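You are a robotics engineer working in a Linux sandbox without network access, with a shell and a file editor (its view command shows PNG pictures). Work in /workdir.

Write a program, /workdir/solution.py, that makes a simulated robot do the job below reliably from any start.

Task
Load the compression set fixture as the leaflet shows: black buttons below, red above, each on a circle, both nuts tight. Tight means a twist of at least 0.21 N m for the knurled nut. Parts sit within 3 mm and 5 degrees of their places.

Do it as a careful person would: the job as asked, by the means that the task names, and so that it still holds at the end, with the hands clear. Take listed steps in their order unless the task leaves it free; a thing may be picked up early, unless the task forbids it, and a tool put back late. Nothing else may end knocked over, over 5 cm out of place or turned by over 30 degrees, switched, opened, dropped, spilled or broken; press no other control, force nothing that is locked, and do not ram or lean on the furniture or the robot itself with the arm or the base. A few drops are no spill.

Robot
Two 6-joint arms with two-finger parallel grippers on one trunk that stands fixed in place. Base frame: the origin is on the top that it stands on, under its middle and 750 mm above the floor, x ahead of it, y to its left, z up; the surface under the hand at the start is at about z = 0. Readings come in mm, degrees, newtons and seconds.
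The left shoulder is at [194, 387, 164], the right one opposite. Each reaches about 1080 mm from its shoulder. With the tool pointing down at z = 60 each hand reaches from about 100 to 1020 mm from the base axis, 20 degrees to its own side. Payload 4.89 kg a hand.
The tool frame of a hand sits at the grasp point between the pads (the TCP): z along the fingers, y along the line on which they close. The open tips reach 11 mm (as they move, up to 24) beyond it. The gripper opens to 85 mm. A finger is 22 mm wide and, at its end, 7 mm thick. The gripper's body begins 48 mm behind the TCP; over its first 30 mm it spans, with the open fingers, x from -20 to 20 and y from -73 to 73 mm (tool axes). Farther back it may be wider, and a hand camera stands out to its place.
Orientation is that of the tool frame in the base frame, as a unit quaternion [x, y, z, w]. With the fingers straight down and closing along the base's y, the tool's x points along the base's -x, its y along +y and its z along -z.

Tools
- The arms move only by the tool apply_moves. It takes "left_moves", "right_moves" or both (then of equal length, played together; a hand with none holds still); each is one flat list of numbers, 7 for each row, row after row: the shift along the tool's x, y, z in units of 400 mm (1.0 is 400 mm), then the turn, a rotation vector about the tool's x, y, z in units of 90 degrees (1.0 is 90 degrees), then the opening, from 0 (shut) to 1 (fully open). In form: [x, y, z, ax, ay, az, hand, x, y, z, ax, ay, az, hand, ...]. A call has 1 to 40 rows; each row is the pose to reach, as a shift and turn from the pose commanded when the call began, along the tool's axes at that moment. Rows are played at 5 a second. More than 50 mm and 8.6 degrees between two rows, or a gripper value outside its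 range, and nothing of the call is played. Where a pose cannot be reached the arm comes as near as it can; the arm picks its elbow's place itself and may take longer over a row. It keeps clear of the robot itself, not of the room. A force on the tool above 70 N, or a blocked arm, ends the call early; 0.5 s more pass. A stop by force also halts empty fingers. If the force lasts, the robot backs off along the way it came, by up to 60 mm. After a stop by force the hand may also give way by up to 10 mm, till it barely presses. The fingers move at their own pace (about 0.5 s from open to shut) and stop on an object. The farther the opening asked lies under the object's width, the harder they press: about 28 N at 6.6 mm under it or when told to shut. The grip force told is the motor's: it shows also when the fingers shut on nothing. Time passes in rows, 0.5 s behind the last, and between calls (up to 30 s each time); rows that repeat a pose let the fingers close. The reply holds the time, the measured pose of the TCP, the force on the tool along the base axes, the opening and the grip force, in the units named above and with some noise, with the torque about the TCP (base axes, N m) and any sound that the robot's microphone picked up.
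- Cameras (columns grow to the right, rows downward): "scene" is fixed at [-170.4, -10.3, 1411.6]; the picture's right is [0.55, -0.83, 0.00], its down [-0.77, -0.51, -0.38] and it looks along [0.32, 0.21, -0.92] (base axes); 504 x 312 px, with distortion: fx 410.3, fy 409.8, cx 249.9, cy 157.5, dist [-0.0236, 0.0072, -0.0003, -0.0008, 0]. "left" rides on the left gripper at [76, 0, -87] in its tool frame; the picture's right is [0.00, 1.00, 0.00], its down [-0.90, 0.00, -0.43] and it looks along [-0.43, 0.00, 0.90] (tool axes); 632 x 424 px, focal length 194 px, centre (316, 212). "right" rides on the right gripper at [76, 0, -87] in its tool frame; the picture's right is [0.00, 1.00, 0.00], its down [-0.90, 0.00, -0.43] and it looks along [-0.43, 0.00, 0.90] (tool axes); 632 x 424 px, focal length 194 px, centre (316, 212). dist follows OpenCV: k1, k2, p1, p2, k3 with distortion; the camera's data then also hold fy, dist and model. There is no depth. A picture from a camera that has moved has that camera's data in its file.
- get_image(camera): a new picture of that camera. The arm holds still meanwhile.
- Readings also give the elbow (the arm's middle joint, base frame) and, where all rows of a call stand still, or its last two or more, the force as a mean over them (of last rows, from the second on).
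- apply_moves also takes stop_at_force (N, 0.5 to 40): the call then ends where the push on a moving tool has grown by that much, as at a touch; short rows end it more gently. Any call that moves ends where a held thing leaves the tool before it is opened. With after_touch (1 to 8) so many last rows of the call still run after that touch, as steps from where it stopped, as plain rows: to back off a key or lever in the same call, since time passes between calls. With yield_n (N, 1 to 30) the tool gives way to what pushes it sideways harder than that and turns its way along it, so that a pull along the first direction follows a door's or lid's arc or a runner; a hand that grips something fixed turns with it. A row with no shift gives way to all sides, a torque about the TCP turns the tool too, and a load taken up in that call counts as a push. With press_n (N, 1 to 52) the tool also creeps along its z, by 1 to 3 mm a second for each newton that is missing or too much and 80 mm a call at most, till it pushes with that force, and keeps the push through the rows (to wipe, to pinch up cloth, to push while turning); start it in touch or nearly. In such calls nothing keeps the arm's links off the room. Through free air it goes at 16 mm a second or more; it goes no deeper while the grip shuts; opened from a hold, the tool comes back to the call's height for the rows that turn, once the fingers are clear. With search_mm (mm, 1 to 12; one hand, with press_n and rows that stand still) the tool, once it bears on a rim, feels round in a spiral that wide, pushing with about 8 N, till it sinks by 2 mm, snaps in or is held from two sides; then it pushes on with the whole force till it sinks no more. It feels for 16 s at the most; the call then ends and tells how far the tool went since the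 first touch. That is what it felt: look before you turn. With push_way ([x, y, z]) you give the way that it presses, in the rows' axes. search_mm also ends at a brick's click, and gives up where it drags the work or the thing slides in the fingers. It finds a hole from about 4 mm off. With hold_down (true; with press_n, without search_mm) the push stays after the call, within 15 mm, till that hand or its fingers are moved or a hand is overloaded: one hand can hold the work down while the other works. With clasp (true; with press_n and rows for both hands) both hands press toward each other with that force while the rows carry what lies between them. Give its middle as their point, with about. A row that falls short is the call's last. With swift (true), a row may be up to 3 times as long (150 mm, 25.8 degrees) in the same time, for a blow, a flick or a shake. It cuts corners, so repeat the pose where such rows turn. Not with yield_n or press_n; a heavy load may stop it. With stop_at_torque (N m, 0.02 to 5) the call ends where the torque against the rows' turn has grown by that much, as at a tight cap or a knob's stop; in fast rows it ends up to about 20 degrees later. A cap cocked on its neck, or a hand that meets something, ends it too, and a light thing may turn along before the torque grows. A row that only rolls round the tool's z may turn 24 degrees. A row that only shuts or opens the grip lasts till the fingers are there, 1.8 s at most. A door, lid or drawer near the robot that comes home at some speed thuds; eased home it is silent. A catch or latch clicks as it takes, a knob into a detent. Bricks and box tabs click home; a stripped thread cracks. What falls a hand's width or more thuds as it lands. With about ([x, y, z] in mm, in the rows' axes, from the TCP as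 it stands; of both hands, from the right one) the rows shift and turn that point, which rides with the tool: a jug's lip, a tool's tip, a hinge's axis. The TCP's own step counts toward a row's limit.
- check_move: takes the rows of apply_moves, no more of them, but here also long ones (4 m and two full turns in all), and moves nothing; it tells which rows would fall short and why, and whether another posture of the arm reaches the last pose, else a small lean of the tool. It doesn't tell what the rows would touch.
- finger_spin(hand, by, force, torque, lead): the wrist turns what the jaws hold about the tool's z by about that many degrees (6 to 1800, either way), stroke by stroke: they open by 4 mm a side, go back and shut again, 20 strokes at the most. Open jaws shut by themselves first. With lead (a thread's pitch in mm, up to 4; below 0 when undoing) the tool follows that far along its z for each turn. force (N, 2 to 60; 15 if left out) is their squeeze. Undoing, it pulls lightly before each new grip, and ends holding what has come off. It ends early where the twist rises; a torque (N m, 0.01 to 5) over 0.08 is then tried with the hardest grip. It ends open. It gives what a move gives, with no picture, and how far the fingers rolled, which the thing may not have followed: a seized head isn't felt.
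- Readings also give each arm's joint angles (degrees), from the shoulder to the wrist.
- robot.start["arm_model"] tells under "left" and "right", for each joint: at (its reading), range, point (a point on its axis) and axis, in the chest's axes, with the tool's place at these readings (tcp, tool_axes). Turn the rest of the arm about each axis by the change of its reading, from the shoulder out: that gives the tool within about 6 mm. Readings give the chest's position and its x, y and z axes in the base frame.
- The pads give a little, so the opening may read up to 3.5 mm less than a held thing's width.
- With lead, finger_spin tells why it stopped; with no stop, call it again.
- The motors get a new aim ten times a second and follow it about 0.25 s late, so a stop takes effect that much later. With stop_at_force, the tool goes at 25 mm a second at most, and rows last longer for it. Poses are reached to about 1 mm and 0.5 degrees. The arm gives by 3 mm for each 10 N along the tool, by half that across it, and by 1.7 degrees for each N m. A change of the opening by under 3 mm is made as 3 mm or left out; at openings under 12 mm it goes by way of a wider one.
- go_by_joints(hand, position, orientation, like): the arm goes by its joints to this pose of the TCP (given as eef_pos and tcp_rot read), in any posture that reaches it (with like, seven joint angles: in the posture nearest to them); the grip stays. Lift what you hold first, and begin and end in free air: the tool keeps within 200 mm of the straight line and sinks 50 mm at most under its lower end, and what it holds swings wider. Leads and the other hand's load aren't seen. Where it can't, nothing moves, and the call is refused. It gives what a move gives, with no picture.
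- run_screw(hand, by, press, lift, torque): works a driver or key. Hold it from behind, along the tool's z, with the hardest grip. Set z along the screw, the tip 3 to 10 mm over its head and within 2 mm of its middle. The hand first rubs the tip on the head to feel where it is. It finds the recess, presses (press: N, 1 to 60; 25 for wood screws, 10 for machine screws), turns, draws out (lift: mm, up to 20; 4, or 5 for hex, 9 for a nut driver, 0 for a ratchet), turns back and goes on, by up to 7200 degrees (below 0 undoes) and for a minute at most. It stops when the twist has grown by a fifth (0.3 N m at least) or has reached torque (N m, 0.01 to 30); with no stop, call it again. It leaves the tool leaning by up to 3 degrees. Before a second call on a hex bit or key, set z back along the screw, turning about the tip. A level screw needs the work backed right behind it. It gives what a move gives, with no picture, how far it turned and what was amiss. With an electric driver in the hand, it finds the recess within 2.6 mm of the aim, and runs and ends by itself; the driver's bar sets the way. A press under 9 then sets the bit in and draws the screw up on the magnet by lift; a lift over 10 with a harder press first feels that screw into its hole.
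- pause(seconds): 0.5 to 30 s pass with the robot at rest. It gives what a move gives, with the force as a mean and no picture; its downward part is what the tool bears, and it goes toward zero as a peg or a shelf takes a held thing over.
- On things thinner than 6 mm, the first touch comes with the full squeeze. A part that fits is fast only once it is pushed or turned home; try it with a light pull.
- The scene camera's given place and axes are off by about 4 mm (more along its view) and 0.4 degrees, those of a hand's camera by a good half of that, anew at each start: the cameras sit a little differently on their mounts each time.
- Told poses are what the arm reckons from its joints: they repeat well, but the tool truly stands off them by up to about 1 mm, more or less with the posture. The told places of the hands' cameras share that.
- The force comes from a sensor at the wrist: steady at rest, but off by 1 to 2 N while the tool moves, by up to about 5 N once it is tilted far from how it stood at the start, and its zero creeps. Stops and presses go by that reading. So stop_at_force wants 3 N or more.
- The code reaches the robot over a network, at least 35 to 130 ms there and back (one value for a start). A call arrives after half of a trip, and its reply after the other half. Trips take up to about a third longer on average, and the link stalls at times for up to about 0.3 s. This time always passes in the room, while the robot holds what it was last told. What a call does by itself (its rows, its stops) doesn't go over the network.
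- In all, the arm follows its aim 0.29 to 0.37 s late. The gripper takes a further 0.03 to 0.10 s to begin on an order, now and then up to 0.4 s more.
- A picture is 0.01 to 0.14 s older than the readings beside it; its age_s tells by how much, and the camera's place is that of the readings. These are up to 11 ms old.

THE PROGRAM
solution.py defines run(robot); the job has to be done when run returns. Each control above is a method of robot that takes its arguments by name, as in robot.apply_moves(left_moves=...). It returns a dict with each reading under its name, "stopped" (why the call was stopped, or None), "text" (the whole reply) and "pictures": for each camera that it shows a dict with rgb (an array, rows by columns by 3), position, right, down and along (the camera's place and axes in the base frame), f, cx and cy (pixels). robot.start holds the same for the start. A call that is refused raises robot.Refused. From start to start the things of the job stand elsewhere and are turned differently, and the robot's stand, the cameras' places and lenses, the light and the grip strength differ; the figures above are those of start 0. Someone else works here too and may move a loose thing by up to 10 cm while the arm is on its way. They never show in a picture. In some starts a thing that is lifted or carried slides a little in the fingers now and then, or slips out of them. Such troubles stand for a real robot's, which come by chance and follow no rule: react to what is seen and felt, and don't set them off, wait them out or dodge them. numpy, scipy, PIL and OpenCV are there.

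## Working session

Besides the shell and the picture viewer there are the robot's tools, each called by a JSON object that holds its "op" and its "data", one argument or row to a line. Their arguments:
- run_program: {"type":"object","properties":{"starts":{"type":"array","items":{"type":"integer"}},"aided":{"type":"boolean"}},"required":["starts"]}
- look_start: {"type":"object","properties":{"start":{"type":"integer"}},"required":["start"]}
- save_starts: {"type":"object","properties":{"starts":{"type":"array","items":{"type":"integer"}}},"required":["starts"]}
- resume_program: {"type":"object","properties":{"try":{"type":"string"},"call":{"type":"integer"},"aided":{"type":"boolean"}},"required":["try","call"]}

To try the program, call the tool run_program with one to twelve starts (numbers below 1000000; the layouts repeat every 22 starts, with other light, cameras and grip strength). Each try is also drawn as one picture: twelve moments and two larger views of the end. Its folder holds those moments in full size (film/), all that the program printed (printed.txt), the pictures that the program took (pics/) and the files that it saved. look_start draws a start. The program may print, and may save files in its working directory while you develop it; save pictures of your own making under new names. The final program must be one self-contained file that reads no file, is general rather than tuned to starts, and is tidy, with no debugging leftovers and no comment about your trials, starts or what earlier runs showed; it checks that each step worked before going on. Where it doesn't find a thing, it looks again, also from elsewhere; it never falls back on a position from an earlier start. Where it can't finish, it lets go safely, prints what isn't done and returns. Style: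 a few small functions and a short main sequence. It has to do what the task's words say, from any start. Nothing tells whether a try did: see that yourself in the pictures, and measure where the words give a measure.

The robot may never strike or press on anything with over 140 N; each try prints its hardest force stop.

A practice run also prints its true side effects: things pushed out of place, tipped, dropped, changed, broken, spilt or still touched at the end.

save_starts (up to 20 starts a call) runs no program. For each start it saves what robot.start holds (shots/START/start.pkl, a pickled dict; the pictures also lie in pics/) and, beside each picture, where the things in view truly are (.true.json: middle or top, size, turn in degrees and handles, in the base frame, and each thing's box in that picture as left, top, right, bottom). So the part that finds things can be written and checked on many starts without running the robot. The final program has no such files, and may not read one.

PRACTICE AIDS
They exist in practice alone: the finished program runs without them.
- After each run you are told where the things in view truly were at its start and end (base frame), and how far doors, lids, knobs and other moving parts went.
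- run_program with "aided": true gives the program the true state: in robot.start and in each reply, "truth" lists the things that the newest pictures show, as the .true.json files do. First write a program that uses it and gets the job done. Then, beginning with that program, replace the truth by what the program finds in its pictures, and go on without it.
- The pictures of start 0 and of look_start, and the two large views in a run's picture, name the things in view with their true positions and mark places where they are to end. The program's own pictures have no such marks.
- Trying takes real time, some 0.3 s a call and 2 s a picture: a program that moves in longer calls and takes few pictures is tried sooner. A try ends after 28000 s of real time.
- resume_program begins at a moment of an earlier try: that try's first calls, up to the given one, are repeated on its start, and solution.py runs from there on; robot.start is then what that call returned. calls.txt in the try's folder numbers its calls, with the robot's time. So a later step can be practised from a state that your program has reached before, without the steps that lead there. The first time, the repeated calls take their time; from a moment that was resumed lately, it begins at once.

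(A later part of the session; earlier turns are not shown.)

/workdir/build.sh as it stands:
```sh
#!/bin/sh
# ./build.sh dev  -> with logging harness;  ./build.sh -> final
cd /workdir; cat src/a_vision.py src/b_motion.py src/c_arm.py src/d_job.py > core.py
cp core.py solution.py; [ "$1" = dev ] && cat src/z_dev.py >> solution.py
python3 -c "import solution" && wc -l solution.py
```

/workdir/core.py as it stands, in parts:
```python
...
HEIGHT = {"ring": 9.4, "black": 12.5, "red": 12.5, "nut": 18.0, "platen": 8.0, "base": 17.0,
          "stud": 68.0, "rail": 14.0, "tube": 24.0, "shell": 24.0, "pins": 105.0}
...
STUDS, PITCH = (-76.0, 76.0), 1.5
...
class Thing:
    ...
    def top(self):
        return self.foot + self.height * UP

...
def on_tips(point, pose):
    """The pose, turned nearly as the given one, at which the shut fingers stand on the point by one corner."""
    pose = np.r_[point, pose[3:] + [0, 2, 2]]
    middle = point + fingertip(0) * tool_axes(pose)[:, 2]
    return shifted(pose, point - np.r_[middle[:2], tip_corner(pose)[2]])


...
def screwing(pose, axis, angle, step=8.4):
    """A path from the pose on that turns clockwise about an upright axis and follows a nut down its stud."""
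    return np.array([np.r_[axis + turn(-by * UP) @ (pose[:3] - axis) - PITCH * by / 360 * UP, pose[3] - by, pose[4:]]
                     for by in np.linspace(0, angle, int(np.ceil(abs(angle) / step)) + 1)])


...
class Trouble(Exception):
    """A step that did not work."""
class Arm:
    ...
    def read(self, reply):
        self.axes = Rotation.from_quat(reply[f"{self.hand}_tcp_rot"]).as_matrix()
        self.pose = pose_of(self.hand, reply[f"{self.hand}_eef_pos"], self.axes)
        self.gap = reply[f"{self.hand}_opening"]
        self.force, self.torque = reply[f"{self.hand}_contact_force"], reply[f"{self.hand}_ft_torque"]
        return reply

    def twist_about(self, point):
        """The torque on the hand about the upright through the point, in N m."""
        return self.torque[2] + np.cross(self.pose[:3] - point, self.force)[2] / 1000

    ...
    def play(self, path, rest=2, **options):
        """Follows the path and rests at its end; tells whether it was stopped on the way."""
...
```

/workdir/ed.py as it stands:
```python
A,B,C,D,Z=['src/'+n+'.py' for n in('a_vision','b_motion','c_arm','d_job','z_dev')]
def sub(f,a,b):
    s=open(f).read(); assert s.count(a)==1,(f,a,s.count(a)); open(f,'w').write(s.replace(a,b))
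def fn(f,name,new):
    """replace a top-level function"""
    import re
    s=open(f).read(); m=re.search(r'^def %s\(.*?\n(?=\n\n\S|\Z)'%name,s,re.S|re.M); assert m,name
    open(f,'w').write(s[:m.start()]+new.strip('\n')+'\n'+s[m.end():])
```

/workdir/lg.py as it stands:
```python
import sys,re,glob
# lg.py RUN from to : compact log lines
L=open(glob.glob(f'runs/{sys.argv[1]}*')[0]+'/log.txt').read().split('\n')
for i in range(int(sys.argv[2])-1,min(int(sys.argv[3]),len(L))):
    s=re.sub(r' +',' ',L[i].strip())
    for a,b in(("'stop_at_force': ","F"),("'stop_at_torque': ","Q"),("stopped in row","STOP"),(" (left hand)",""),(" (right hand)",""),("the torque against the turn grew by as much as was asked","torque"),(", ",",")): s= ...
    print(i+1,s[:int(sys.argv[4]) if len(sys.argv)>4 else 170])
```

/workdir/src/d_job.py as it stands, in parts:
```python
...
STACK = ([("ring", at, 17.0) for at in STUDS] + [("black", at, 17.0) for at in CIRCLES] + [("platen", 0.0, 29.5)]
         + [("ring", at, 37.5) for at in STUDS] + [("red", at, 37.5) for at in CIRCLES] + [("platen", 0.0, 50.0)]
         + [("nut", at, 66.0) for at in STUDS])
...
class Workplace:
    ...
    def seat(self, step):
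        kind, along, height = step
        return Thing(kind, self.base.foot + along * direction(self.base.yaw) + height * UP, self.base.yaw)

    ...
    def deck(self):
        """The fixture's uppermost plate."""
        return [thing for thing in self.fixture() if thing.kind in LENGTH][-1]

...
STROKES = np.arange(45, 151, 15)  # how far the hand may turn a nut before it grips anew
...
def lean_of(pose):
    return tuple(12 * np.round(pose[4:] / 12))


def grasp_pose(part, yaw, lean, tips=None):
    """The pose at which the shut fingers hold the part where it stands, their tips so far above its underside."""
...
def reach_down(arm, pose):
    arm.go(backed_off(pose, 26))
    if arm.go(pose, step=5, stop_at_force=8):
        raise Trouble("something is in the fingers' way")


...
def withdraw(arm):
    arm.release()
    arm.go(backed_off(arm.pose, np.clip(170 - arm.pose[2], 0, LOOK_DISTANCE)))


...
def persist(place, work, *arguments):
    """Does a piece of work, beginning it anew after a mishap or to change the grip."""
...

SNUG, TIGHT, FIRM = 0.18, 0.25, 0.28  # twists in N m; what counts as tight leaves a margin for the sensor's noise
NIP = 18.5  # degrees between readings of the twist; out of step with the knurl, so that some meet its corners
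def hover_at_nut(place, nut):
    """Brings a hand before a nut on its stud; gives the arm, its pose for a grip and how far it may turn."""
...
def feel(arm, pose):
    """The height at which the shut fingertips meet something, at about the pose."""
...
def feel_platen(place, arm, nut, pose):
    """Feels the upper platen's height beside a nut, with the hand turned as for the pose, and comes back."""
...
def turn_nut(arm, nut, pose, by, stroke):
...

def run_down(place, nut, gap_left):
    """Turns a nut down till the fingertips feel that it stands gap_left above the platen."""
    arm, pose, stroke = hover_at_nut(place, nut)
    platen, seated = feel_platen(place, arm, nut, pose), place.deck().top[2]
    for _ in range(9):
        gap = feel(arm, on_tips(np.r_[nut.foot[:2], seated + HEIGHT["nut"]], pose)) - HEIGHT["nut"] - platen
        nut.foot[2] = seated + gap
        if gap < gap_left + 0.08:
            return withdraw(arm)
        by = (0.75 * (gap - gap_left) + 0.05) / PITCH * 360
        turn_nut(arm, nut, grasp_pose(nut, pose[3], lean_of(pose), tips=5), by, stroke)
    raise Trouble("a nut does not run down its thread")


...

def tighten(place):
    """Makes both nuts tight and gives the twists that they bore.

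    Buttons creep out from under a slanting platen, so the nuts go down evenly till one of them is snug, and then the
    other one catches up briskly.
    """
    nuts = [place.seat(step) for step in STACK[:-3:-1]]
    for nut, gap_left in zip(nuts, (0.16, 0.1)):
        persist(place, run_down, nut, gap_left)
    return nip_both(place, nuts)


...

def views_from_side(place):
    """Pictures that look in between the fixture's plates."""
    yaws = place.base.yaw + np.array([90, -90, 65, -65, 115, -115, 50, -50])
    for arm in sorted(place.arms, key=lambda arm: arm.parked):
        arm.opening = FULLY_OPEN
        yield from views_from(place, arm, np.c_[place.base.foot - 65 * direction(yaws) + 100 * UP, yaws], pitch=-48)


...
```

```bash
cd /workdir && cat > /tmp/e.py <<'EOF'
import sys,re; sys.path.insert(0,'/workdir')
from ed import *
fn(D,'run_down','''
def run_down(place, nut):
    """Turns a nut down till the fingertips feel that it stands just over the platen, or gets no nearer."""
    arm, pose, stroke = hover_at_nut(place, nut)
    platen, seated, gap = feel_platen(place, arm, nut, pose), place.deck().top[2], np.inf
    for _ in range(9):
        nut_top = feel(arm, on_tips(np.r_[nut.foot[:2], seated + HEIGHT["nut"]], pose))
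        previous, gap = gap, nut_top - HEIGHT["nut"] - platen
        nut.foot[2] = seated + gap
        if gap < 0.45 or previous - 0.1 < gap < 1.2:
            return withdraw(arm)
        turn_nut(arm, nut, grasp_pose(nut, pose[3], lean_of(pose), tips=5), (0.75 * gap - 0.2) / PITCH * 360, stroke)
    raise Trouble("a nut does not run down its thread")
''')
fn(D,'nip_up','''
def nip_up(place, nut, goal, angle):
    """Turns a nut on in the hardest grip by about the angle, or till it bears the goal; gives the highest twist.

    The steps get shorter, so that a twist is also read while the pads bear on corners of the knurl.
    """
    arm, pose, stroke = hover_at_nut(place, nut)
    reach_down(arm, pose)
    at_rest, twist, turned, arm.opening = arm.twist_about(nut.foot), 0, 0, 0
    arm.play(pose[None], rest=0)
    while twist < goal and turned < min(angle, stroke - 4):
        step = np.clip((stroke - turned) / 5, 4, 18.5)
        arm.play(screwing(arm.pose, nut.foot, step)[-1:], rest=0, swift=True)
        twist, turned = max(twist, arm.twist_about(nut.foot) - at_rest), turned + step
    withdraw(arm)
    return twist
''')
s=open(D).read()
a=s.index('def tighten(place)'); b=s.index('def views_from_side')
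s=s[:a]+'''def bring_down_evenly(place, nuts):
    """Works the nuts by turns till one of them is snug; gives them with the other one first."""
    for nut in nuts:
        persist(place, run_down, nut)
    for _ in range(14):
        twist, nuts = persist(place, nip_up, nuts[0], SNUG, 30), nuts[::-1]
        if twist > SNUG:
            break
    return nuts


def tighten(place):
    """Makes both nuts tight, evenly and briskly, as buttons creep from under a slanting platen; gives the twists."""
    nuts, twist = bring_down_evenly(place, [place.seat(step) for step in STACK[:-3:-1]]), 0
    for _ in range(20):
        previous, twist = twist, persist(place, nip_up, nuts[0], FIRM, STROKES[-1])
        if min(previous, twist) > TIGHT:
            return previous, twist
        if twist > SNUG:  # else this nut lags, and has to catch up first
            nuts.reverse()
    raise Trouble("the nuts do not come tight")


'''+s[b:]
s=re.sub(r'NIP = 18.5 .*\n','',s).replace('SNUG, TIGHT, FIRM = 0.18,','SNUG, TIGHT, FIRM = 0.15,')
open(D,'w').write(s)
EOF
python3 /tmp/e.py; ./build.sh dev; awk 'length>120' core.py; sed -n '/- tightening/,+3p' src/d_job.py
```

```text
1600 solution.py
# ---------------------------------------------------------------- tightening

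SNUG, TIGHT, FIRM = 0.15, 0.25, 0.28  # twists in N m; what counts as tight leaves a margin for the sensor's noise
```

{"op": "run_program", "data": {
  "starts": [254,34,232,111,65,54],
  "aided": true
}}

```text
start 254: the program ran to its end; ended at 1172 s after 674 calls; force stops 0; side effects: none; picture: runs/053_start254/film.png
truly, at the start (base frame, mm): fixture base middle [150.0, 72.0, 34.0], turned 88.0 degrees; set button middle [230.0, -57.0, 6.0], turned 67.0 degrees; set button middle [426.0, 8.0, 6.0], turned -158.0 degrees; set button middle [316.0, 43.0, 6.0], turned 65.0 degrees; spacer ring middle [232.0, 273.0, 5.0], turned -75.0 degrees; spacer ring middle [303.0, 282.0, 5.0], turned 63.0 degrees; platen middle [262.0, 559.0, 18.0], turned -123.0 degrees; set button middle [264.0, 201.0, 6.0], turned 138.0 degrees; set button middle [324.0, 182.0, 6.0], turned -163.0 degrees; spacer ring middle [365.0, 126.0, 5.0], turned -166.0 degrees; spacer ring middle [389.0, 56.0, 5.0], turned -89.0 degrees; platen middle [343.0, 507.0, 18.0], turned -123.0 degrees; knurled nut middle [126.0, 228.0, 9.0], turned 49.0 degrees; knurled nut middle [309.0, 373.0, 9.0], turned 46.0 degrees; plate rest middle [302.0, 533.0, 7.0], turned -123.0 degrees; leaflet middle [597.0, 285.0, 133.0], turned -90.0 degrees
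truly, at the end (base frame, mm): fixture base middle [150.0, 72.0, 34.0], turned 88.0 degrees; spacer ring middle [152.0, 147.0, 42.0], turned -32.0 degrees; platen middle [150.0, 72.0, 53.0], turned 88.0 degrees; spacer ring middle [153.0, 147.0, 22.0], turned -47.0 degrees; platen middle [149.0, 71.0, 33.0], turned 88.0 degrees; knurled nut middle [147.0, -4.0, 66.0], turned 26.0 degrees; knurled nut middle [153.0, 148.0, 66.0], turned -157.0 degrees; guide pin middle [415.0, -326.0, 50.0], turned -90.0 degrees; core pin middle [415.0, -378.0, 26.0], turned -90.0 degrees; leaflet middle [599.0, -460.0, 133.0], turned -90.0 degrees; rubber charge middle [380.0, -240.0, 6.0], turned -85.0 degrees; core pin middle [415.0, -430.0, 26.0], turned -90.0 degrees; inner tube middle [310.0, -265.0, 12.0], turned -90.0 degrees; pin block middle [415.0, -430.0, 10.0], turned -90.0 degrees; inner tube middle [310.0, -197.0, 12.0], turned -90.0 degrees; rubber charge middle [380.0, -152.0, 6.0], turned -94.0 degrees
Beginning a step anew, as a nut did not stay in the hand.
The fixture is loaded, and its nuts bore 0.44 and 0.31 N m.
loaded 14 sim 1172s calls 674 pics 88 real 1721s

start 34: the program ran to its end; ended at 1201 s after 663 calls; force stops 0; side effects: none; picture: runs/053_start34/film.png
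truly, at the start (base frame, mm): fixture base middle [150.0, 72.0, 34.0], turned 88.0 degrees; set button middle [230.0, -57.0, 6.0], turned 67.0 degrees; set button middle [426.0, 8.0, 6.0], turned -158.0 degrees; set button middle [316.0, 43.0, 6.0], turned 65.0 degrees; spacer ring middle [232.0, 273.0, 5.0], turned -75.0 degrees; spacer ring middle [303.0, 282.0, 5.0], turned 63.0 degrees; platen middle [262.0, 559.0, 18.0], turned -123.0 degrees; set button middle [189.0, 355.0, 6.0], turned 31.0 degrees; set button middle [264.0, 201.0, 6.0], turned 138.0 degrees; set button middle [324.0, 182.0, 6.0], turned -163.0 degrees; spacer ring middle [365.0, 126.0, 5.0], turned -166.0 degrees; spacer ring middle [389.0, 56.0, 5.0], turned -89.0 degrees; platen middle [343.0, 507.0, 18.0], turned -123.0 degrees; knurled nut middle [126.0, 228.0, 9.0], turned 49.0 degrees; knurled nut middle [309.0, 373.0, 9.0], turned 46.0 degrees; inner tube middle [310.0, -129.0, 12.0], turned -90.0 degrees
truly, at the end (base frame, mm): fixture base middle [150.0, 72.0, 34.0], turned 88.0 degrees; set button middle [152.0, 112.0, 23.0], turned 20.0 degrees; set button middle [149.0, 32.0, 23.0], turned 95.0 degrees; set button middle [150.0, 72.0, 23.0], turned -12.0 degrees; spacer ring middle [153.0, 148.0, 42.0], turned -31.0 degrees; spacer ring middle [147.0, -4.0, 42.0], turned 74.0 degrees; platen middle [150.0, 72.0, 53.0], turned 88.0 degrees; set button middle [152.0, 112.0, 43.0], turned -16.0 degrees; set button middle [151.0, 71.0, 43.0], turned 92.0 degrees; set button middle [149.0, 32.0, 43.0], turned 89.0 degrees; spacer ring middle [147.0, -4.0, 22.0], turned 27.0 degrees; spacer ring middle [152.0, 148.0, 22.0], turned -46.0 degrees; platen middle [150.0, 72.0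, 33.0], turned 88.0 degrees; knurled nut middle [153.0, 148.0, 67.0], turned -15.0 degrees; knurled nut middle [147.0, -4.0, 66.0], turned -10.0 degrees; guide pin middle [415.0, -326.0, 50.0], turned -90.0 degrees
Beginning a step anew, as a platen does not go down.
The fixture is loaded, and its nuts bore 0.28 and 0.38 N m.
loaded 14 sim 1201s calls 663 pics 91 real 1658s

start 232: the program ran to its end; ended at 1159 s after 631 calls; force stops 0; side effects: none; picture: runs/053_start232/film.png
truly, at the start (base frame, mm): fixture base middle [150.0, 72.0, 34.0], turned 88.0 degrees; set button middle [230.0, -57.0, 6.0], turned 67.0 degrees; set button middle [426.0, 8.0, 6.0], turned -158.0 degrees; set button middle [316.0, 43.0, 6.0], turned 65.0 degrees; spacer ring middle [232.0, 273.0, 5.0], turned -75.0 degrees; spacer ring middle [303.0, 282.0, 5.0], turned 63.0 degrees; platen middle [262.0, 559.0, 18.0], turned -123.0 degrees; set button middle [264.0, 201.0, 6.0], turned 138.0 degrees; set button middle [324.0, 182.0, 6.0], turned -163.0 degrees; spacer ring middle [365.0, 126.0, 5.0], turned -166.0 degrees; spacer ring middle [389.0, 56.0, 5.0], turned -89.0 degrees; platen middle [343.0, 507.0, 18.0], turned -123.0 degrees; knurled nut middle [126.0, 228.0, 9.0], turned 49.0 degrees; knurled nut middle [309.0, 373.0, 9.0], turned 46.0 degrees; plate rest middle [302.0, 533.0, 7.0], turned -123.0 degrees; leaflet middle [597.0, 285.0, 133.0], turned -90.0 degrees
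truly, at the end (base frame, mm): fixture base middle [150.0, 72.0, 34.0], turned 88.0 degrees; platen middle [150.0, 72.0, 54.0], turned 88.0 degrees; platen middle [149.0, 72.0, 33.0], turned 88.0 degrees; knurled nut middle [153.0, 148.0, 66.0], turned -109.0 degrees; knurled nut middle [147.0, -4.0, 67.0], turned 23.0 degrees; guide pin middle [415.0, -326.0, 50.0], turned -90.0 degrees; core pin middle [415.0, -378.0, 26.0], turned -90.0 degrees; leaflet middle [599.0, -460.0, 133.0], turned -90.0 degrees; rubber charge middle [380.0, -240.0, 6.0], turned -85.0 degrees; core pin middle [415.0, -430.0, 26.0], turned -90.0 degrees; inner tube middle [310.0, -265.0, 12.0], turned -90.0 degrees; pin block middle [415.0, -430.0, 10.0], turned -90.0 degrees; inner tube middle [310.0, -197.0, 12.0], turned -90.0 degrees; rubber charge middle [380.0, -152.0, 6.0], turned -94.0 degrees; core pin middle [415.0, -482.0, 26.0], turned -90.0 degrees; guide pin middle [415.0, -534.0, 50.0], turned -90.0 degrees
The fixture is loaded, and its nuts bore 0.28 and 0.34 N m.
loaded 14 sim 1159s calls 631 pics 84 real 1751s

start 111: the program ran to its end; ended at 1348 s after 797 calls; force stops 0; side effects: none; picture: runs/053_start111/film.png
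truly, at the start (base frame, mm): fixture base middle [211.0, 367.0, 34.0], turned -71.0 degrees; set button middle [216.0, 87.0, 6.0], turned -178.0 degrees; set button middle [556.0, 132.0, 6.0], turned -134.0 degrees; set button middle [335.0, 73.0, 6.0], turned 136.0 degrees; spacer ring middle [456.0, 346.0, 5.0], turned -46.0 degrees; spacer ring middle [450.0, 415.0, 5.0], turned 100.0 degrees; platen middle [214.0, 606.0, 18.0], turned -86.0 degrees; set button middle [331.0, 374.0, 6.0], turned 153.0 degrees; set button middle [114.0, 220.0, 6.0], turned 178.0 degrees; set button middle [401.0, 116.0, 6.0], turned 115.0 degrees; spacer ring middle [223.0, 219.0, 5.0], turned 27.0 degrees; spacer ring middle [384.0, 177.0, 5.0], turned -74.0 degrees; platen middle [310.0, 613.0, 18.0], turned -86.0 degrees; knurled nut middle [399.0, 403.0, 9.0], turned -88.0 degrees; knurled nut middle [434.0, 515.0, 9.0], turned -151.0 degrees; rubber charge middle [380.0, -52.0, 6.0], turned -94.0 degrees
truly, at the end (base frame, mm): fixture base middle [212.0, 367.0, 34.0], turned -72.0 degrees; set button middle [212.0, 367.0, 23.0], turned -115.0 degrees; set button middle [200.0, 406.0, 23.0], turned -56.0 degrees; set button middle [224.0, 329.0, 23.0], turned -158.0 degrees; spacer ring middle [235.0, 295.0, 22.0], turned -132.0 degrees; spacer ring middle [188.0, 439.0, 42.0], turned 178.0 degrees; platen middle [213.0, 367.0, 54.0], turned 108.0 degrees; set button middle [213.0, 367.0, 43.0], turned -134.0 degrees; set button middle [200.0, 406.0, 43.0], turned -135.0 degrees; set button middle [225.0, 329.0, 43.0], turned 57.0 degrees; spacer ring middle [236.0, 295.0, 42.0], turned -79.0 degrees; platen middle [213.0, 367.0, 33.0], turned 108.0 degrees; knurled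 nut middle [235.0, 295.0, 66.0], turned 33.0 degrees; knurled nut middle [188.0, 440.0, 67.0], turned -113.0 degrees; leaflet middle [606.0, 403.0, 133.0], turned -89.0 degrees; guide pin middle [415.0, -226.0, 50.0], turned -90.0 degrees
Beginning a step anew, as a ring did not stay in the hand.
Beginning a step anew, as a black button is off its circle.
Beginning a step anew, as there is no room to turn a nut.
Beginning a step anew, as there is no room to turn a nut.
Beginning a step anew, as there is no room to turn a nut.
The fixture is loaded, and its nuts bore 0.35 and 0.38 N m.
loaded 14 sim 1348s calls 797 pics 94 real 1790s

start 65: the program ran to its end; ended at 1207 s after 672 calls; force stops 0; side effects: none; picture: runs/053_start65/film.png
truly, at the start (base frame, mm): fixture base middle [290.0, 245.0, 34.0], turned -90.0 degrees; set button middle [180.0, 77.0, 6.0], turned 99.0 degrees; set button middle [160.0, 313.0, 6.0], turned 48.0 degrees; set button middle [349.0, 85.0, 6.0], turned 3.0 degrees; spacer ring middle [468.0, 287.0, 5.0], turned -62.0 degrees; spacer ring middle [270.0, 112.0, 5.0], turned -146.0 degrees; platen middle [332.0, 507.0, 18.0], turned -91.0 degrees; set button middle [400.0, 238.0, 6.0], turned -35.0 degrees; set button middle [372.0, 311.0, 6.0], turned -149.0 degrees; set button middle [303.0, -52.0, 6.0], turned 47.0 degrees; spacer ring middle [271.0, 408.0, 5.0], turned -9.0 degrees; spacer ring middle [419.0, 136.0, 5.0], turned 64.0 degrees; platen middle [428.0, 506.0, 18.0], turned -91.0 degrees; knurled nut middle [265.0, 41.0, 9.0], turned -71.0 degrees; knurled nut middle [191.0, 448.0, 9.0], turned -137.0 degrees; leaflet middle [612.0, 197.0, 133.0], turned -90.0 degrees
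truly, at the end (base frame, mm): fixture base middle [290.0, 245.0, 34.0], turned -90.0 degrees; platen middle [290.0, 244.0, 53.0], turned 90.0 degrees; platen middle [289.0, 244.0, 33.0], turned 90.0 degrees; knurled nut middle [290.0, 169.0, 67.0], turned -144.0 degrees; knurled nut middle [290.0, 321.0, 66.0], turned 105.0 degrees; guide pin middle [415.0, -326.0, 50.0], turned -90.0 degrees; core pin middle [415.0, -378.0, 26.0], turned -90.0 degrees; leaflet middle [599.0, -460.0, 133.0], turned -90.0 degrees; rubber charge middle [380.0, -240.0, 6.0], turned -85.0 degrees; core pin middle [415.0, -430.0, 26.0], turned -90.0 degrees; inner tube middle [310.0, -265.0, 12.0], turned -90.0 degrees; pin block middle [415.0, -430.0, 10.0], turned -90.0 degrees; inner tube middle [310.0, -197.0, 12.0], turned -90.0 degrees; rubber charge middle [380.0, -152.0, 6.0], turned -94.0 degrees; core pin middle [415.0, -482.0, 26.0], turned -90.0 degrees; guide pin middle [415.0, -534.0, 50.0], turned -90.0 degrees
Beginning a step anew, as a black is not where it was.
The fixture is loaded, and its nuts bore 0.32 and 0.30 N m.
loaded 14 sim 1207s calls 672 pics 95 real 1711s

start 54: the program ran to its end; ended at 1148 s after 615 calls; force stops 0; side effects: none; picture: runs/053_start54/film.png
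truly, at the start (base frame, mm): fixture base middle [290.0, 245.0, 34.0], turned -90.0 degrees; set button middle [408.0, 182.0, 6.0], turned 164.0 degrees; set button middle [183.0, 179.0, 6.0], turned 85.0 degrees; set button middle [511.0, -15.0, 6.0], turned -148.0 degrees; spacer ring middle [198.0, 294.0, 5.0], turned -125.0 degrees; spacer ring middle [185.0, 230.0, 5.0], turned 62.0 degrees; platen middle [319.0, 480.0, 18.0], turned -57.0 degrees; set button middle [207.0, 396.0, 6.0], turned 75.0 degrees; set button middle [259.0, -13.0, 6.0], turned -54.0 degrees; set button middle [168.0, 110.0, 6.0], turned -49.0 degrees; spacer ring middle [453.0, 243.0, 5.0], turned -148.0 degrees; spacer ring middle [314.0, 46.0, 5.0], turned 165.0 degrees; platen middle [400.0, 532.0, 18.0], turned -57.0 degrees; knurled nut middle [393.0, 31.0, 9.0], turned -77.0 degrees; knurled nut middle [86.0, 88.0, 9.0], turned -163.0 degrees; inner tube middle [310.0, -129.0, 12.0], turned -90.0 degrees
truly, at the end (base frame, mm): fixture base middle [289.0, 245.0, 34.0], turned -90.0 degrees; spacer ring middle [290.0, 321.0, 42.0], turned -141.0 degrees; spacer ring middle [289.0, 169.0, 42.0], turned 91.0 degrees; platen middle [289.0, 245.0, 53.0], turned 90.0 degrees; set button middle [290.0, 245.0, 43.0], turned -39.0 degrees; set button middle [289.0, 206.0, 43.0], turned -50.0 degrees; platen middle [289.0, 245.0, 33.0], turned 90.0 degrees; knurled nut middle [289.0, 169.0, 66.0], turned 138.0 degrees; knurled nut middle [290.0, 321.0, 66.0], turned -65.0 degrees; guide pin middle [415.0, -326.0, 50.0], turned -90.0 degrees; core pin middle [415.0, -378.0, 26.0], turned -90.0 degrees; leaflet middle [599.0, -460.0, 133.0], turned -90.0 degrees; rubber charge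 middle [380.0, -240.0, 6.0], turned -85.0 degrees; core pin middle [415.0, -430.0, 26.0], turned -90.0 degrees; inner tube middle [310.0, -265.0, 12.0], turned -90.0 degrees; pin block middle [415.0, -430.0, 10.0], turned -90.0 degrees
The fixture is loaded, and its nuts bore 0.40 and 0.31 N m.
loaded 14 sim 1148s calls 615 pics 84 real 1559s
```

```bash
cd /workdir; cp -r src src_old13; for s in 254 34 232 111 65 54; do echo == $s; grep -E "^ *(< nip_up|SNAP|!! )" runs/053_start$s/log.txt | cut -c1-150 | sed 's/^ *//' | awk '/nip_up/{printf "%s ", $3; next}{print}'; done
```

```text
== 254
!! TROUBLE a nut did not stay in the hand
SNAP t837 [150.  72.] -40,1 0,0 39,-1 -40,-0 -1,-1 n75@-19 n67@-25
SNAP t1024 [150.  72.] -40,2 0,0 39,-1 -40,-0 -1,-0 n67@-157 n67@-26
0.05 SNAP t1038 [150.  72.] -40,2 0,0 39,-1 -40,-0 -1,-0 n67@-157 n67@-63
0.01 SNAP t1051 [150.  72.] -40,2 0,0 39,-1 -40,-0 -1,-0 n67@166 n67@-63
0.06 SNAP t1064 [150.  72.] -40,2 0,0 39,-1 -40,-0 -1,-0 n67@166 n67@-100
0.03 SNAP t1078 [150.  72.] -40,2 0,0 39,-1 -40,-0 -1,-0 n67@128 n67@-100
0.09 SNAP t1091 [150.  72.] -40,2 -0,1 39,0 -40,-0 -1,-0 n67@128 n67@-137
0.05 SNAP t1105 [150.  72.] -40,2 -1,1 39,0 -40,1 -1,-0 n67@94 n67@-136
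0.23 SNAP t1118 [150.  72.] -40,1 -1,1 39,0 -40,1 -1,-0 n67@95 n66@-154
0.44 SNAP t1135 [150.  72.] -40,1 -1,1 39,0 -40,1 -1,-0 n66@25 n66@-144
0.31 SNAP t1154 [150.  72.] -40,1 -1,1 39,0 -40,-0 -1,-1 n66@26 n66@-157
SNAP t1172 [150.  72.] -40,1 -1,1 39,0 -40,-0 -1,-1 39,0 n66@26 n66@-157
== 34
!! TROUBLE a platen does not go down
SNAP t884 [150.  72.] -40,-0 0,0 40,-1 -40,-0 -1,-1 40,-1 n75@-31 n67@61
SNAP t1097 [150.  72.] -40,-0 0,0 40,-1 -40,-0 -1,-1 40,-1 n67@79 n67@61
0.06 SNAP t1110 [150.  72.] -40,-0 0,0 40,-1 -40,-0 -1,-1 40,-1 n67@79 n67@22
0.07 SNAP t1123 [150.  72.] -40,-0 0,0 40,-1 -40,-0 -1,-1 40,-1 n67@43 n67@22
0.10 SNAP t1138 [150.  72.] -40,-0 0,0 40,-1 -40,-0 -1,-1 40,-1 n67@43 n67@-14
0.25 SNAP t1150 [150.  72.] -40,-0 0,0 40,-1 -40,-0 -1,-1 40,-1 n67@39 n67@-14
0.28 SNAP t1165 [150.  72.] -40,-0 0,0 40,-1 -40,-0 -1,-1 40,-1 n67@39 n67@-15
0.38 SNAP t1180 [150.  72.] -40,-0 0,0 40,-1 -40,-0 -1,-1 40,-1 n66@-10 n67@-15
SNAP t1201 [150.  72.] -40,-0 0,0 40,-1 -40,-0 -1,-1 40,-1 n66@-10 n67@-15
== 232
SNAP t854 [150.  72.] -40,-0 0,0 41,-1 -39,-0 1,-1 n75@-77 n67@-37
SNAP t1045 [150.  72.] -40,-0 0,0 41,-1 -40,-0 1,-1 n67@140 n67@-37
0.03 SNAP t1058 [150.  72.] -40,-0 0,0 41,-1 -40,-0 1,-1 n67@140 n67@-71
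0.04 SNAP t1072 [150.  72.] -40,-0 0,0 41,-1 -40,-0 1,-1 n67@102 n67@-71
0.10 SNAP t1086 [150.  72.] -40,-0 -0,1 41,0 -40,-0 1,-1 n67@100 n66@-108
0.07 SNAP t1100 [150.  72.] -41,-0 -0,1 40,0 -40,1 1,0 n67@65 n66@-105
0.16 SNAP t1114 [150.  72.] -41,-0 -1,1 40,0 -40,1 1,0 n67@64 n66@-114
0.28 SNAP t1129 [150.  72.] -41,-1 -1,2 40,0 -40,2 1,0 n67@19 n66@-107
0.34 SNAP t1144 [150.  72.] -41,-1 -1,2 40,0 -40,1 1,-1 n67@23 n66@-109
SNAP t1159 [150.  72.] -41,-1 -1,2 40,0 -40,1 1,-1 40,0 n67@23 n66@-109
== 111
!! TROUBLE a ring did not stay in the hand
!! TROUBLE a black button is off its circle
!! TROUBLE there is no room to turn a nut
SNAP t1041 [212. 367.] -41,1 -1,0 40,-0 -41,-0 0,0 40,1 n67@-55 n74@155
SNAP t1244 [212. 367.] -40,0 0,0 40,-0 -41,1 0,1 40,1 n67@-55 n67@119
0.09 SNAP t1261 [212. 367.] -40,0 0,0 40,-0 -41,1 0,1 40,1 n67@-87 n67@119
0.10 SNAP t1276 [212. 367.] -40,0 0,0 40,-0 -41,1 0,1 40,1 n67@-87 n67@86
!! TROUBLE there is no room to turn a nut
0.20 SNAP t1297 [212. 367.] -40,0 0,0 40,-0 -41,1 0,1 40,1 n67@-110 n67@86
0.35 SNAP t1313 [212. 367.] -40,0 0,0 40,-0 -41,1 0,1 40,1 n67@-110 n66@33
!! TROUBLE there is no room to turn a nut
0.38 SNAP t1334 [212. 367.] -41,1 0,0 40,-0 -41,1 0,1 40,1 n67@-113 n66@33
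SNAP t1348 [212. 367.] -41,1 0,0 40,-0 -41,1 0,1 40,1 n67@-113 n66@33
== 65
!! TROUBLE a black is not where it was
SNAP t890 [290. 245.] -40,0 0,0 41,-0 -39,0 0,0 40,1 n67@-114 n74@-90
SNAP t1070 [290. 245.] -40,0 0,0 41,-0 -40,0 0,0 40,1 n67@-114 n67@-38
0.01 SNAP t1084 [290. 245.] -40,0 0,0 41,-0 -40,0 0,0 40,1 n67@-151 n67@-38
0.02 SNAP t1098 [290. 245.] -40,0 0,0 41,-0 -40,0 0,0 40,1 n67@-151 n67@-76
0.04 SNAP t1112 [290. 245.] -40,0 0,0 41,-0 -40,0 0,0 40,1 n67@172 n67@-76
0.01 SNAP t1125 [290. 245.] -40,0 0,0 41,-0 -40,0 0,0 40,-0 n67@172 n67@-113
0.11 SNAP t1139 [290. 245.] -40,0 0,0 41,-0 -39,0 0,0 40,-0 n67@134 n67@-113
0.27 SNAP t1153 [290. 245.] -39,0 0,0 41,-0 -39,0 1,-0 40,-0 n67@137 n67@-141
0.32 SNAP t1169 [290. 245.] -39,0 0,0 41,-0 -39,0 1,-0 40,-0 n66@99 n67@-138
0.30 SNAP t1187 [290. 245.] -39,0 -0,-1 40,-0 -39,0 1,-0 40,-0 n66@105 n67@-144
SNAP t1207 [290. 245.] -39,0 -0,-1 40,-0 -39,0 1,-0 40,-0 n66@105 n67@-144
== 54
SNAP t840 [290. 245.] -41,0 0,0 40,-0 -40,0 0,1 39,-0 n67@69 n74@-137
SNAP t1025 [289. 245.] -41,1 0,0 40,-0 -40,1 0,1 39,1 n67@69 n67@-70
0.02 SNAP t1040 [289. 245.] -41,1 0,0 40,-0 -40,1 0,1 39,1 n67@31 n67@-70
0.05 SNAP t1054 [289. 245.] -41,1 0,0 40,-0 -40,1 0,1 39,1 n67@31 n67@-108
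0.04 SNAP t1069 [289. 245.] -41,1 0,0 40,-0 -40,1 0,1 39,1 n67@-5 n67@-108
0.05 SNAP t1084 [289. 245.] -41,1 0,0 40,-0 -40,1 0,1 39,1 n67@-5 n67@-145
0.17 SNAP t1098 [289. 245.] -41,1 0,0 40,-0 -40,1 0,1 39,1 n66@-42 n67@-145
0.40 SNAP t1116 [289. 245.] -40,1 0,0 41,-0 -39,1 0,1 39,-0 n66@-42 n66@138
0.31 SNAP t1132 [289. 245.] -40,1 0,0 41,-0 -39,1 0,1 39,-0 n66@-65 n66@138
SNAP t1148 [289. 245.] -40,1 0,0 41,-0 -39,1 0,1 39,-0 n66@-65 n66@138
```

```bash
cd /workdir && n=$(grep -n "does not go down" runs/053_start34/log.txt | cut -d: -f1); python3 lg.py 053_start34 $((n-32)) $((n+40)) 170; echo; n=$(grep -n "off its circle" runs/053_start111/log.txt | cut -d: -f1); python3 lg.py 053_start111 $((n-45)) $((n+25)) 170; grep -l "leant" runs/05*/log.txt
```

```text
266 #185 t292 l6 [343.5,507.6,109.5] [57. 0.3 0.4] F [0.5,0.1,0.2] T [-0.04,0.03,0.01] w 61.3 0.1
267 < hover [343.36 507.87 29.92 56.97 0. 0. ]
268 #186 t294 l4 [343.4,507.7,56.2] [56.9 -0. -0.4] F [0.4,-0.1,0.1] T [0.01,0.02,0.03] w 61.3 0.0
269 #187 t296 l8 {F8} [343.1,508.2,29.9] [56.9 -0.1 0.1] F [0.3,-0.3,-0.1] T [0.04,0.02,0.02] w 61.3 0.1
270 #188 t298 l4 [343.2,508.3,30.1] [56.9 -0.2 0.1] F [0.0,0.1,0.7] T [-0.08,0.01,0.03] w 50.1 23.6
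271 #189 t299 l4 [343.3,508.0,109.8] [56.9 -0.1 0.1] F [0.6,-0.3,-5.7] T [0.05,0.06,-0.01] w 50.1 23.8
272 < fetch (left,(0.00,0.00))
273 > deliver (platen,0.00,29.50) left (0.00,0.00)
274 > hover left ([150.8 70.47 45.94 -91.86 -0.21 0.15],[150.9 71.02 45.94 88.14 -0.21 0.15]) 50.50
275 #191 t302 l13 [338.4,237.7,125.8] [-23.9 -0.2 -0.2] F [0.0,0.2,-5.8] T [-0.03,-0.01,-0.01] w 50.1 24.5
276 #192 t306 l13 [150.5,71.0,125.7] [-91.9 -0.1 0.2] F [0.1,0.4,-5.6] T [-0.07,0.0,0.0] w 50.1 24.2
277 < hover [150.8 70.47 45.94 -91.86 -0.21 0.15]
278 #193 pic 41
279 > see_fixture -> False
280 #195 t310 l17 [196.2,70.0,120.3] [-2.1 0.2 -0.2] F [0.4,0.2,-5.4] T [-0.05,0.01,0.01] w 50.1 24.7
281 #196 pic 42
282 > see_fixture -> base[150.82 71.09 0. ]y88.1
283 > hover left ([150.77 70.82 45.94 -91.99 -0.21 0.15],[150.87 71.36 45.94 88.01 -0.21 0.15]) 50.50
284 #198 t315 l17 [150.6,69.9,125.5] [-91.7 0. 0.3] F [0.7,-0.3,-6.0] T [0.06,0.08,0.0] w 50.1 24.1
285 < hover [150.77 70.82 45.94 -91.99 -0.21 0.15]
286 > see_held_platen left
287 #199 pic 43
288 held [ 0.62 -0.18 16.11] [88.34 0.09 -0.33]
289 < see_held_platen None
290 > thread_on left platen[150.82 71.09 29.5 ]y88.1 [150.98 70.44 45.61 -91.94 0.1 -0.01]
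291 #200 t316 l3 [150.5,71.3,96.0] [-92.3 0.2 -0. ] F [0.6,0.1,-5.5] T [-0.02,0.07,0.01] w 50.1 23.9
292 #201 t321 l20 {F6} [151.3,70.8,79.1] [-91.7 -0.2 0. ] F [0.1,0.5,-2.4] T [-0.22,-0.01,0.02] w 50.1 23.7
293 > lower left [151.3 70.8 45.61 -91.94 0.1 -0.01]
294 #202 t322 l8 {F8} [150.8,70.8,70.0] [-91.9 0.4 0.1] F [-0.1,-0.2,-5.9] T [0.03,-0.02,-0.02] w 50.1 23.7 STOP 4: force; the commanded pose now lies on the row's line,as fa
295 #203 t324 l23 {F5} [150.9,70.9,70.5] [-91.9 0.2 -0.1] F [0.2,-0.4,-5.6] T [0.01,0.03,0.0] w 50.1 23.4 STOP 4: force; the commanded pose now lies on the row's line,as far 
296 #204 t325 l23 {F5} [151.0,70.4,69.0] [-91.9 0.6 -0.1] F [0.2,-1.4,-6.9] T [0.15,0.01,-0.04] w 50.1 24.0 STOP 3: force; the commanded pose now lies on the row's line,as fa
297 #205 t326 l22 {F5} [151.0,70.4,69.0] [-91.9 0.6 -0.1] F [0.2,-1.4,-6.0] T [0.16,-0.07,-0.06] w 50.1 23.5 STOP 3: force; the commanded pose now lies on the row's line,as f
298 !! TROUBLE a platen does not go down
299 > regroup
300 #206 t330 l14 {F25} [151.3,70.9,124.9] [-91.9 0.2 -0.1] F [0.3,-0.4,-5.9] T [0.06,0.02,-0.01] w 50.1 24.4
301 > set_aside left
302 > hover left ([343.56 508.51 29.77 56.93 0.1 -0.01],[ 343.17 507.23 29.77 -123.07 0.1 -0.01])
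303 #208 t333 l13 [362.0,307.1,124.8] [-3.9 -0. -0.1] F [0.2,-0.6,-5.1] T [0.1,-0.02,0.0] w 50.1 24.2
304 #209 t337 l13 [343.4,507.8,109.4] [56.7 0.4 -0.2] F [0.0,-0.7,-5.5] T [0.13,-0.02,0.02] w 50.1 23.9
305 < hover [343.56 508.51 29.77 56.93 0.1 -0.01]
306 > see_held_platen left
307 #210 pic 44
308 held [ 0.55 -0.17 16.19] [-123.41 5.34 0.14]
309 < see_held_platen None
310 #211 t338 l4 [344.0,510.5,52.0] [57.1 5.4 0.1] F [0.4,0.4,-5.4] T [-0.04,0.03,0.01] w 50.1 24.5
311 > lower left [344.38 509.77 29.71 57.11 5.7 -0.04]
312 #212 t340 l5 {F8} [345.1,509.8,41.5] [57.6 5.8 0.1] F [0.0,-0.1,-5.4] T [0.02,-0.01,-0.01] w 50.1 23.5
313 #213 t343 l14 {F5} [344.1,509.5,30.1] [57.1 5.5 0.1] F [0.5,0.2,-5.4] T [-0.01,0.02,0.0] w 50.1 23.9 STOP 11: force; the commanded pose now lies on the row's line,as far 
314 < lower None
315 #214 t344 l4 [344.1,509.6,30.1] [57.1 5.5 0.1] F [0.0,0.1,0.0] T [-0.01,-0.04,0.0] w 61.6 0.1
316 #215 t346 l4 [348.3,516.2,109.4] [57.1 5.5 0.1] F [0.3,0.0,-0.1] T [0.02,0.02,-0.04] w 61.6 0.0
317 < set_aside None
318 #216 pic 45
319 < regroup None
320 > fetch (platen,0.00,29.50)
321 > reaches platen[150.82 71.09 29.5 ]y88.1 left (0.00,0.00) -> True
322 > hover left ([343.1 507.79 36.62 56.99 0. 0. ],[ 343.1 507.79 36.62 -123.01 0. 0. ])
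323 #219 t350 l6 [343.2,507.8,116.5] [57. 0.2 -0.4] F [-0.1,-0.4,0.3] T [0.06,-0.03,0.02] w 61.6 0.0
324 < hover [343.1 507.79 36.62 56.99 0. 0. ]
325 > look_closely left platen[343.1 507.79 13.86]y-123.0
326 #220 pic 46
327 < look_closely platen[343.22 507.83 13.65]y-123.0
328 > hover left ([343.22 507.83 29.91 56.97 0. 0. ])
329 #222 t352 l5 [343.7,508.0,110.0] [57. 0.2 0.1] F [0.1,-0.1,-0.1] T [0.02,-0.01,0.01] w 61.6 0.0
330 < hover [343.22 507.83 29.91 56.97 0. 0. ]
331 #223 t354 l4 [342.8,508.0,55.7] [57. -0.3 0.1] F [0.3,-0.3,0.2] T [0.05,0.03,0.03] w 61.6 0.1
332 #224 t356 l8 {F8} [343.3,508.1,30.2] [57. 0.2 0.1] F [0.6,-0.1,0.2] T [0.02,0.08,0.01] w 61.6 0.1
333 #225 t358 l4 [343.3,507.9,30.3] [57. 0.2 0.1] F [0.2,-0.2,0.0] T [0.14,-0.01,-0.03] w 50.1 23.6
334 #226 t359 l4 [342.6,508.0,109.7] [57. -0.2 0.1] F [0.3,-0.2,-5.7] T [0.04,0.02,-0.01] w 50.1 24.1
335 < fetch (left,(0.00,0.00))
336 > deliver (platen,0.00,29.50) left (0.00,0.00)
337 > hover left ([150.78 71. 46.15 -91.89 0.2 0.11],[150.85 71.19 46.15 88.11 0.2 0.11]) 50.50
338 #228 t363 l13 [336.7,238.4,126.2] [-24.1 -0. -0.1] F [0.3,0.0,-5.7] T [0.01,0.05,0.02] w 50.1 24.1

273 #195 check right hand would fal (row 19: the arm would meet the other arm; short by 39.0 mm and 0.0 degrees; another postu
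274 #196 check right hand would fal (row 22: the arm would meet the other arm; short by 39.0 mm and 0.0 degrees; another postu
275 #197 check right hand would fal (row 20: the arm would meet the other arm; short by 45.0 mm and 0.0 degrees; another postu
276 #198 check right hand would fal (row 22: the arm would meet the other arm; short by 45.0 mm and 0.0 degrees; another postu
277 #199 check right hand would fal (row 25: the arm would meet the other arm; short by 45.0 mm and 0.0 degrees; another postu
278 < reaches False
279 > reaches black[198.01 404.4 17. ]y108.7 right (-12.00,0.00) -> True
280 > hover right list8
281 #202 t286 r15 [404.4,236.6,124.4] [134.4 -6.9 0.3] F [0.0,0.0,0.0] T [-0.01,0.0,-0.01] w 41.2 0.0
282 #203 t289 r15 [546.2,115.7,105.5] [ 60. -12. -0.2] F [0.5,0.1,-0.1] T [0.0,0.05,0.02] w 41.2 0.1
283 < hover [554.55 130.07 26.96 60. -12. 0. ]
284 > look_closely right black[555.48 131.67 0. ]y0.0
285 #204 pic 36
286 < look_closely black[555.24 131.36 0. ]y0.0
287 > hover right ([554.31 129.75 26.96 60. -12. 0. ]) -> [554.31 129.75 26.96 60. -12. 0. ]
288 #205 t291 r4 [551.5,125.1,52.6] [ 60. -12. -0.2] F [0.7,0.3,0.2] T [-0.04,0.1,0.01] w 41.2 0.2
289 #206 t294 r8 {F8} [554.5,129.6,27.3] [ 59.9 -11.9 0.4] F [0.4,0.0,0.2] T [0.01,0.05,0.01] w 41.2 0.1
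290 #207 t295 r4 [554.5,129.5,27.4] [ 59.9 -12. 0.4] F [0.1,0.2,2.6] T [-0.01,0.02,0.01] w 27.5 25.4
291 #208 t297 r4 [545.6,115.0,104.5] [ 60. -12.1 -0.2] F [0.5,0.6,-0.6] T [-0.07,0.07,-0.02] w 27.5 25.9
292 < fetch (right,(-12.00,0.00))
293 > deliver (black,40.00,17.00) right (-12.00,0.00)
294 > hover right ([199.61 403.22 44.4 138.66 -12. 0.37],[199.25 402.85 44.4 123.66 -12. 0.37],[198.81 402.58 44.4 108.66 -12. 0.37]) 22.00
295 #210 t301 r16 [212.2,392.7,123.4] [138.9 -11.9 0.2] F [0.2,0.2,0.1] T [-0.01,0.03,0.0] w 27.5 25.5
296 < hover [199.61 403.22 44.4 138.66 -12. 0.37]
297 #211 pic 37
298 > see_fixture -> False
299 #213 t305 r17 [181.6,332.4,120.1] [-131.3 -0.1 -0. ] F [0.5,0.5,0.5] T [-0.07,0.07,-0.01] w 27.5 25.8
300 #214 pic 38
301 > see_fixture -> base[211.34 366.66 0. ]y108.8
302 > hover right ([200.05 403.36 44.4 138.72 -12. 0.37],[199.69 402.98 44.4 123.72 -12. 0.37],[199.25 402.71 44.4 108.72 -12. 0.37]) 22.00
303 #216 t310 r17 [212.6,393.0,122.8] [139. -12.1 0.4] F [-0.1,0.0,-0.1] T [-0.01,-0.02,0.01] w 27.5 24.9
304 < hover [200.05 403.36 44.4 138.72 -12. 0.37]
305 #217 t311 r4 [199.5,403.1,66.1] [138.5 -12.1 0.2] F [0.2,0.0,0.4] T [-0.01,0.02,0.02] w 27.5 25.7
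306 > lower right [200.05 403.36 44.4 138.72 -12. 0.37]
307 #218 t313 r5 {F8} [200.3,403.8,56.5] [138.9 -12. 0.8] F [0.0,0.8,0.7] T [-0.12,-0.02,0.04] w 27.5 25.5
308 #219 t316 r15 {F5} [200.2,403.5,44.3] [138.5 -12.2 0.3] F [-0.1,0.1,1.1] T [0.0,0.02,0.01] w 27.5 25.3 STOP 12: force; the commanded pose now lies on the row's line,as fa
309 < lower None
310 #220 t318 r4 [200.2,403.5,44.3] [138.5 -12.2 0.3] F [0.2,0.1,0.2] T [0.0,0.03,0.01] w 38.4 0.0
311 #221 t319 r4 [212.7,392.4,122.4] [138.5 -12.2 0.3] F [-0.2,0.3,-0.2] T [-0.03,-0.01,-0.01] w 38.4 0.1
312 > inspect right ((black,-40.00,17.00),(black,0.00,17.00),(black,40.00,17.00))
313 #222 pic 39
314 > see_fixture -> False
315 #224 t324 r17 [182.3,333.5,120.2] [-131.5 0. 0.3] F [0.6,0.1,1.0] T [-0.02,0.07,-0.01] w 38.4 0.1
316 #225 pic 40
317 > see_fixture -> base[211.16 366.9 0. ]y108.9
318 !! TROUBLE a black button is off its circle
319 > regroup
320 #226 t326 r4 [182.3,333.5,120.2] [-131.6 0. 0.3] F [0.3,0.2,0.6] T [-0.03,0.03,-0.01] w 49.6 0.0
321 #227 t327 r4 [181.3,333.2,170.4] [-131.5 0. 0.3] F [0.7,-0.3,-0.5] T [0.05,0.1,-0.02] w 49.6 0.0
322 #228 pic 41
323 < regroup None
324 > fetch (black,-40.00,17.00)
325 > reaches black[224.09 329.04 17. ]y108.9 right (0.00,0.00) -> True
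326 > hover right list8
327 #231 t334 r21 [224.9,331.2,121.7] [120. 0.1 0.1] F [0.3,-0.1,0.3] T [0.02,0.03,0.0] w 40.3 0.0
328 < hover [224.4 330.88 42.19 120. 0. 0. ]
329 > look_closely right black[224.4 330.88 17. ]y0.0
330 #232 pic 42
331 > find_on_edge black 0.90 -> ()
332 #234 t339 r18 [185.2,308.5,119.8] [-150. 0.1 0. ] F [0.1,-0.2,0.6] T [0.03,0.0,0.0] w 40.3 0.1
333 #235 pic 43
334 > find_on_edge black 0.90 -> ()
335 #237 t344 r16 [229.0,334.8,125.0] [106.1 -0.1 -0.2] F [-0.1,-0.2,1.1] T [0.02,-0.04,-0.01] w 40.3 0.0
336 #238 t348 r15 [263.1,353.5,119.7] [30.1 0.3 -0.1] F [0.3,-0.1,0.7] T [0.02,0.03,0.01] w 40.3 0.0
337 #239 pic 44
338 < look_closely black[223.68 330.06 17. ]y0.0
339 > hover right ([223.68 330.06 42.19 120. 0. 0. ])
340 #241 t353 r17 [224.1,330.0,122.3] [119.7 -0.1 0.1] F [0.5,0.0,0.7] T [0.0,0.06,0.0] w 40.3 0.0
341 < hover [223.68 330.06 42.19 120. 0. 0. ]
342 #242 t354 r4 [223.5,330.8,68.6] [120.2 0.3 -0.2] F [0.0,-0.1,0.6] T [0.01,-0.01,0.0] w 40.3 0.1
343 #243 t356 r8 {F8} [224.0,330.1,42.5] [120.3 -0.1 0.1] F [0.5,-0.4,0.9] T [0.04,0.05,0.0] w 40.3 0.0
```

```bash
cd /workdir && cat xi.sh exp_i.py; cat t53.py
```

```text
#!/bin/sh
cd /workdir; ./build.sh >/dev/null; cat core.py exp_i.py src/z_dev.py > solution.py; python3 -c "import solution"

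# experiment: open the jaws once in mid-carry for every round part; skip tightening
_play = Arm.play; _S = dict(done=set(), place=None, rng=None)
def play(self, path, rest=2, **options):
    place, rng = _S['place'], _S['rng']; key = len(place.loaded)
    if self.held and self.held.kind != 'platen' and self.held.tilt == 0 and key not in _S['done'] and not options and len(path) >= 2 and path[-1, 2] > 90 and flat(self.pose[:3] - place.seat(place.missing()[0]).foot) > 30 and rng.random() < (0.45 if self.pose[2] < 60 else 0.9):
        _S['done'].add(key); path = path[:22]; far = np.flatnonzero(flat(path[:, :3] - place.seat(place.missing()[0]).foot) > 35); k = int(rng.integers(1, (far[-1] if len(far) else 0) + 2))
        path = np.vstack([path] + [path[-1]] * 6)[:k + 2]; path = np.vstack([path] + [path[-1]] * 4)
        _say('===== DROP', self.held.kind, 'near', path[max(k - 2, 0)].round())
        self.move(path, [self.opening] * k + [self.gap + 12] * 2 + [self.opening] * 4)
        return _play(self, self.pose[None], 0)
    return _play(self, path, rest, **options)
Arm.play = play

def run(robot):
    _S['place'] = place = Workplace(robot); _S['rng'] = np.random.default_rng(int(abs(place.arms[0].pose[0] * 10 + place.arms[1].pose[1] * 7 + robot.start['pictures']['left']['rgb'].sum() % 9973)))
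    survey(place)
    for arm in reversed(place.arms):
        calibrate(place, arm)
    fails = 0
    while place.missing() and fails < 2:
        try: persist(place, load_next)
        except Trouble as e:
            _say('FAILED', e); print('FAILED', len(place.loaded), e); fails += 1; place.bumps = 0
            place.loaded.append(place.missing()[0])
            with suppress(Trouble): regroup(place)
    with suppress(Trouble): stand_back(place)
def print(*a, _p=print):
    if not str(a[0]).startswith('Beginning'): _p(*a)
import sys,re,pickle,glob,numpy as np
for d in sorted(sum([glob.glob(f'runs/{r}*') for r in sys.argv[1:]],[])):
    P=pickle.load(open(d+'/pics.pkl','rb')); L=open(d+'/log.txt').read().split('\n'); print('#####',d); line=''; want=None
    for i,l in enumerate(L):
        s=re.sub(r' +',' ',l.strip())
        if s.startswith('====='):
            print(line); kind=s.split()[2]; pos=np.array([float(x) for x in re.search(r'\[(.*?)\]',s)[1].split()]); line=f"{i+1} {kind} {pos[:3].astype(int)}"; want=kind; first=True
        elif s.startswith('!!'):
            w=s[11:]
            if first_skip:=('did not stay' in w and locals().get('first')): first=False; continue
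            line+=' | '+re.sub(r'^(a|no) \S+ ','',w)[:16]
        elif s.startswith(('FAILED','Trace')): line+=f' **{s[:6]}@{i+1}**'
        elif s.startswith('> rescue') and '->' not in s: line+=' R'
        elif s.startswith('> search'): line+=' S'
        elif 'above 70' in s or 'too hard' in s: line+=f' **HARD@{i+1}**'
        m=re.search(r'#\d+ pic (\d+)',s)
        if m and want and P[int(m[1])]['truth']:
            t=[f"{q['name'].split()[-1]}{[int(x) for x in q['centre']]}t{q['tilt']:.0f}" for q in P[int(m[1])]['truth'] if q.get('tilt',0)>8 and 'leaflet' not in q['name']]
            if t: line+=' '+' '.join(t); want=None
    print(line)
```

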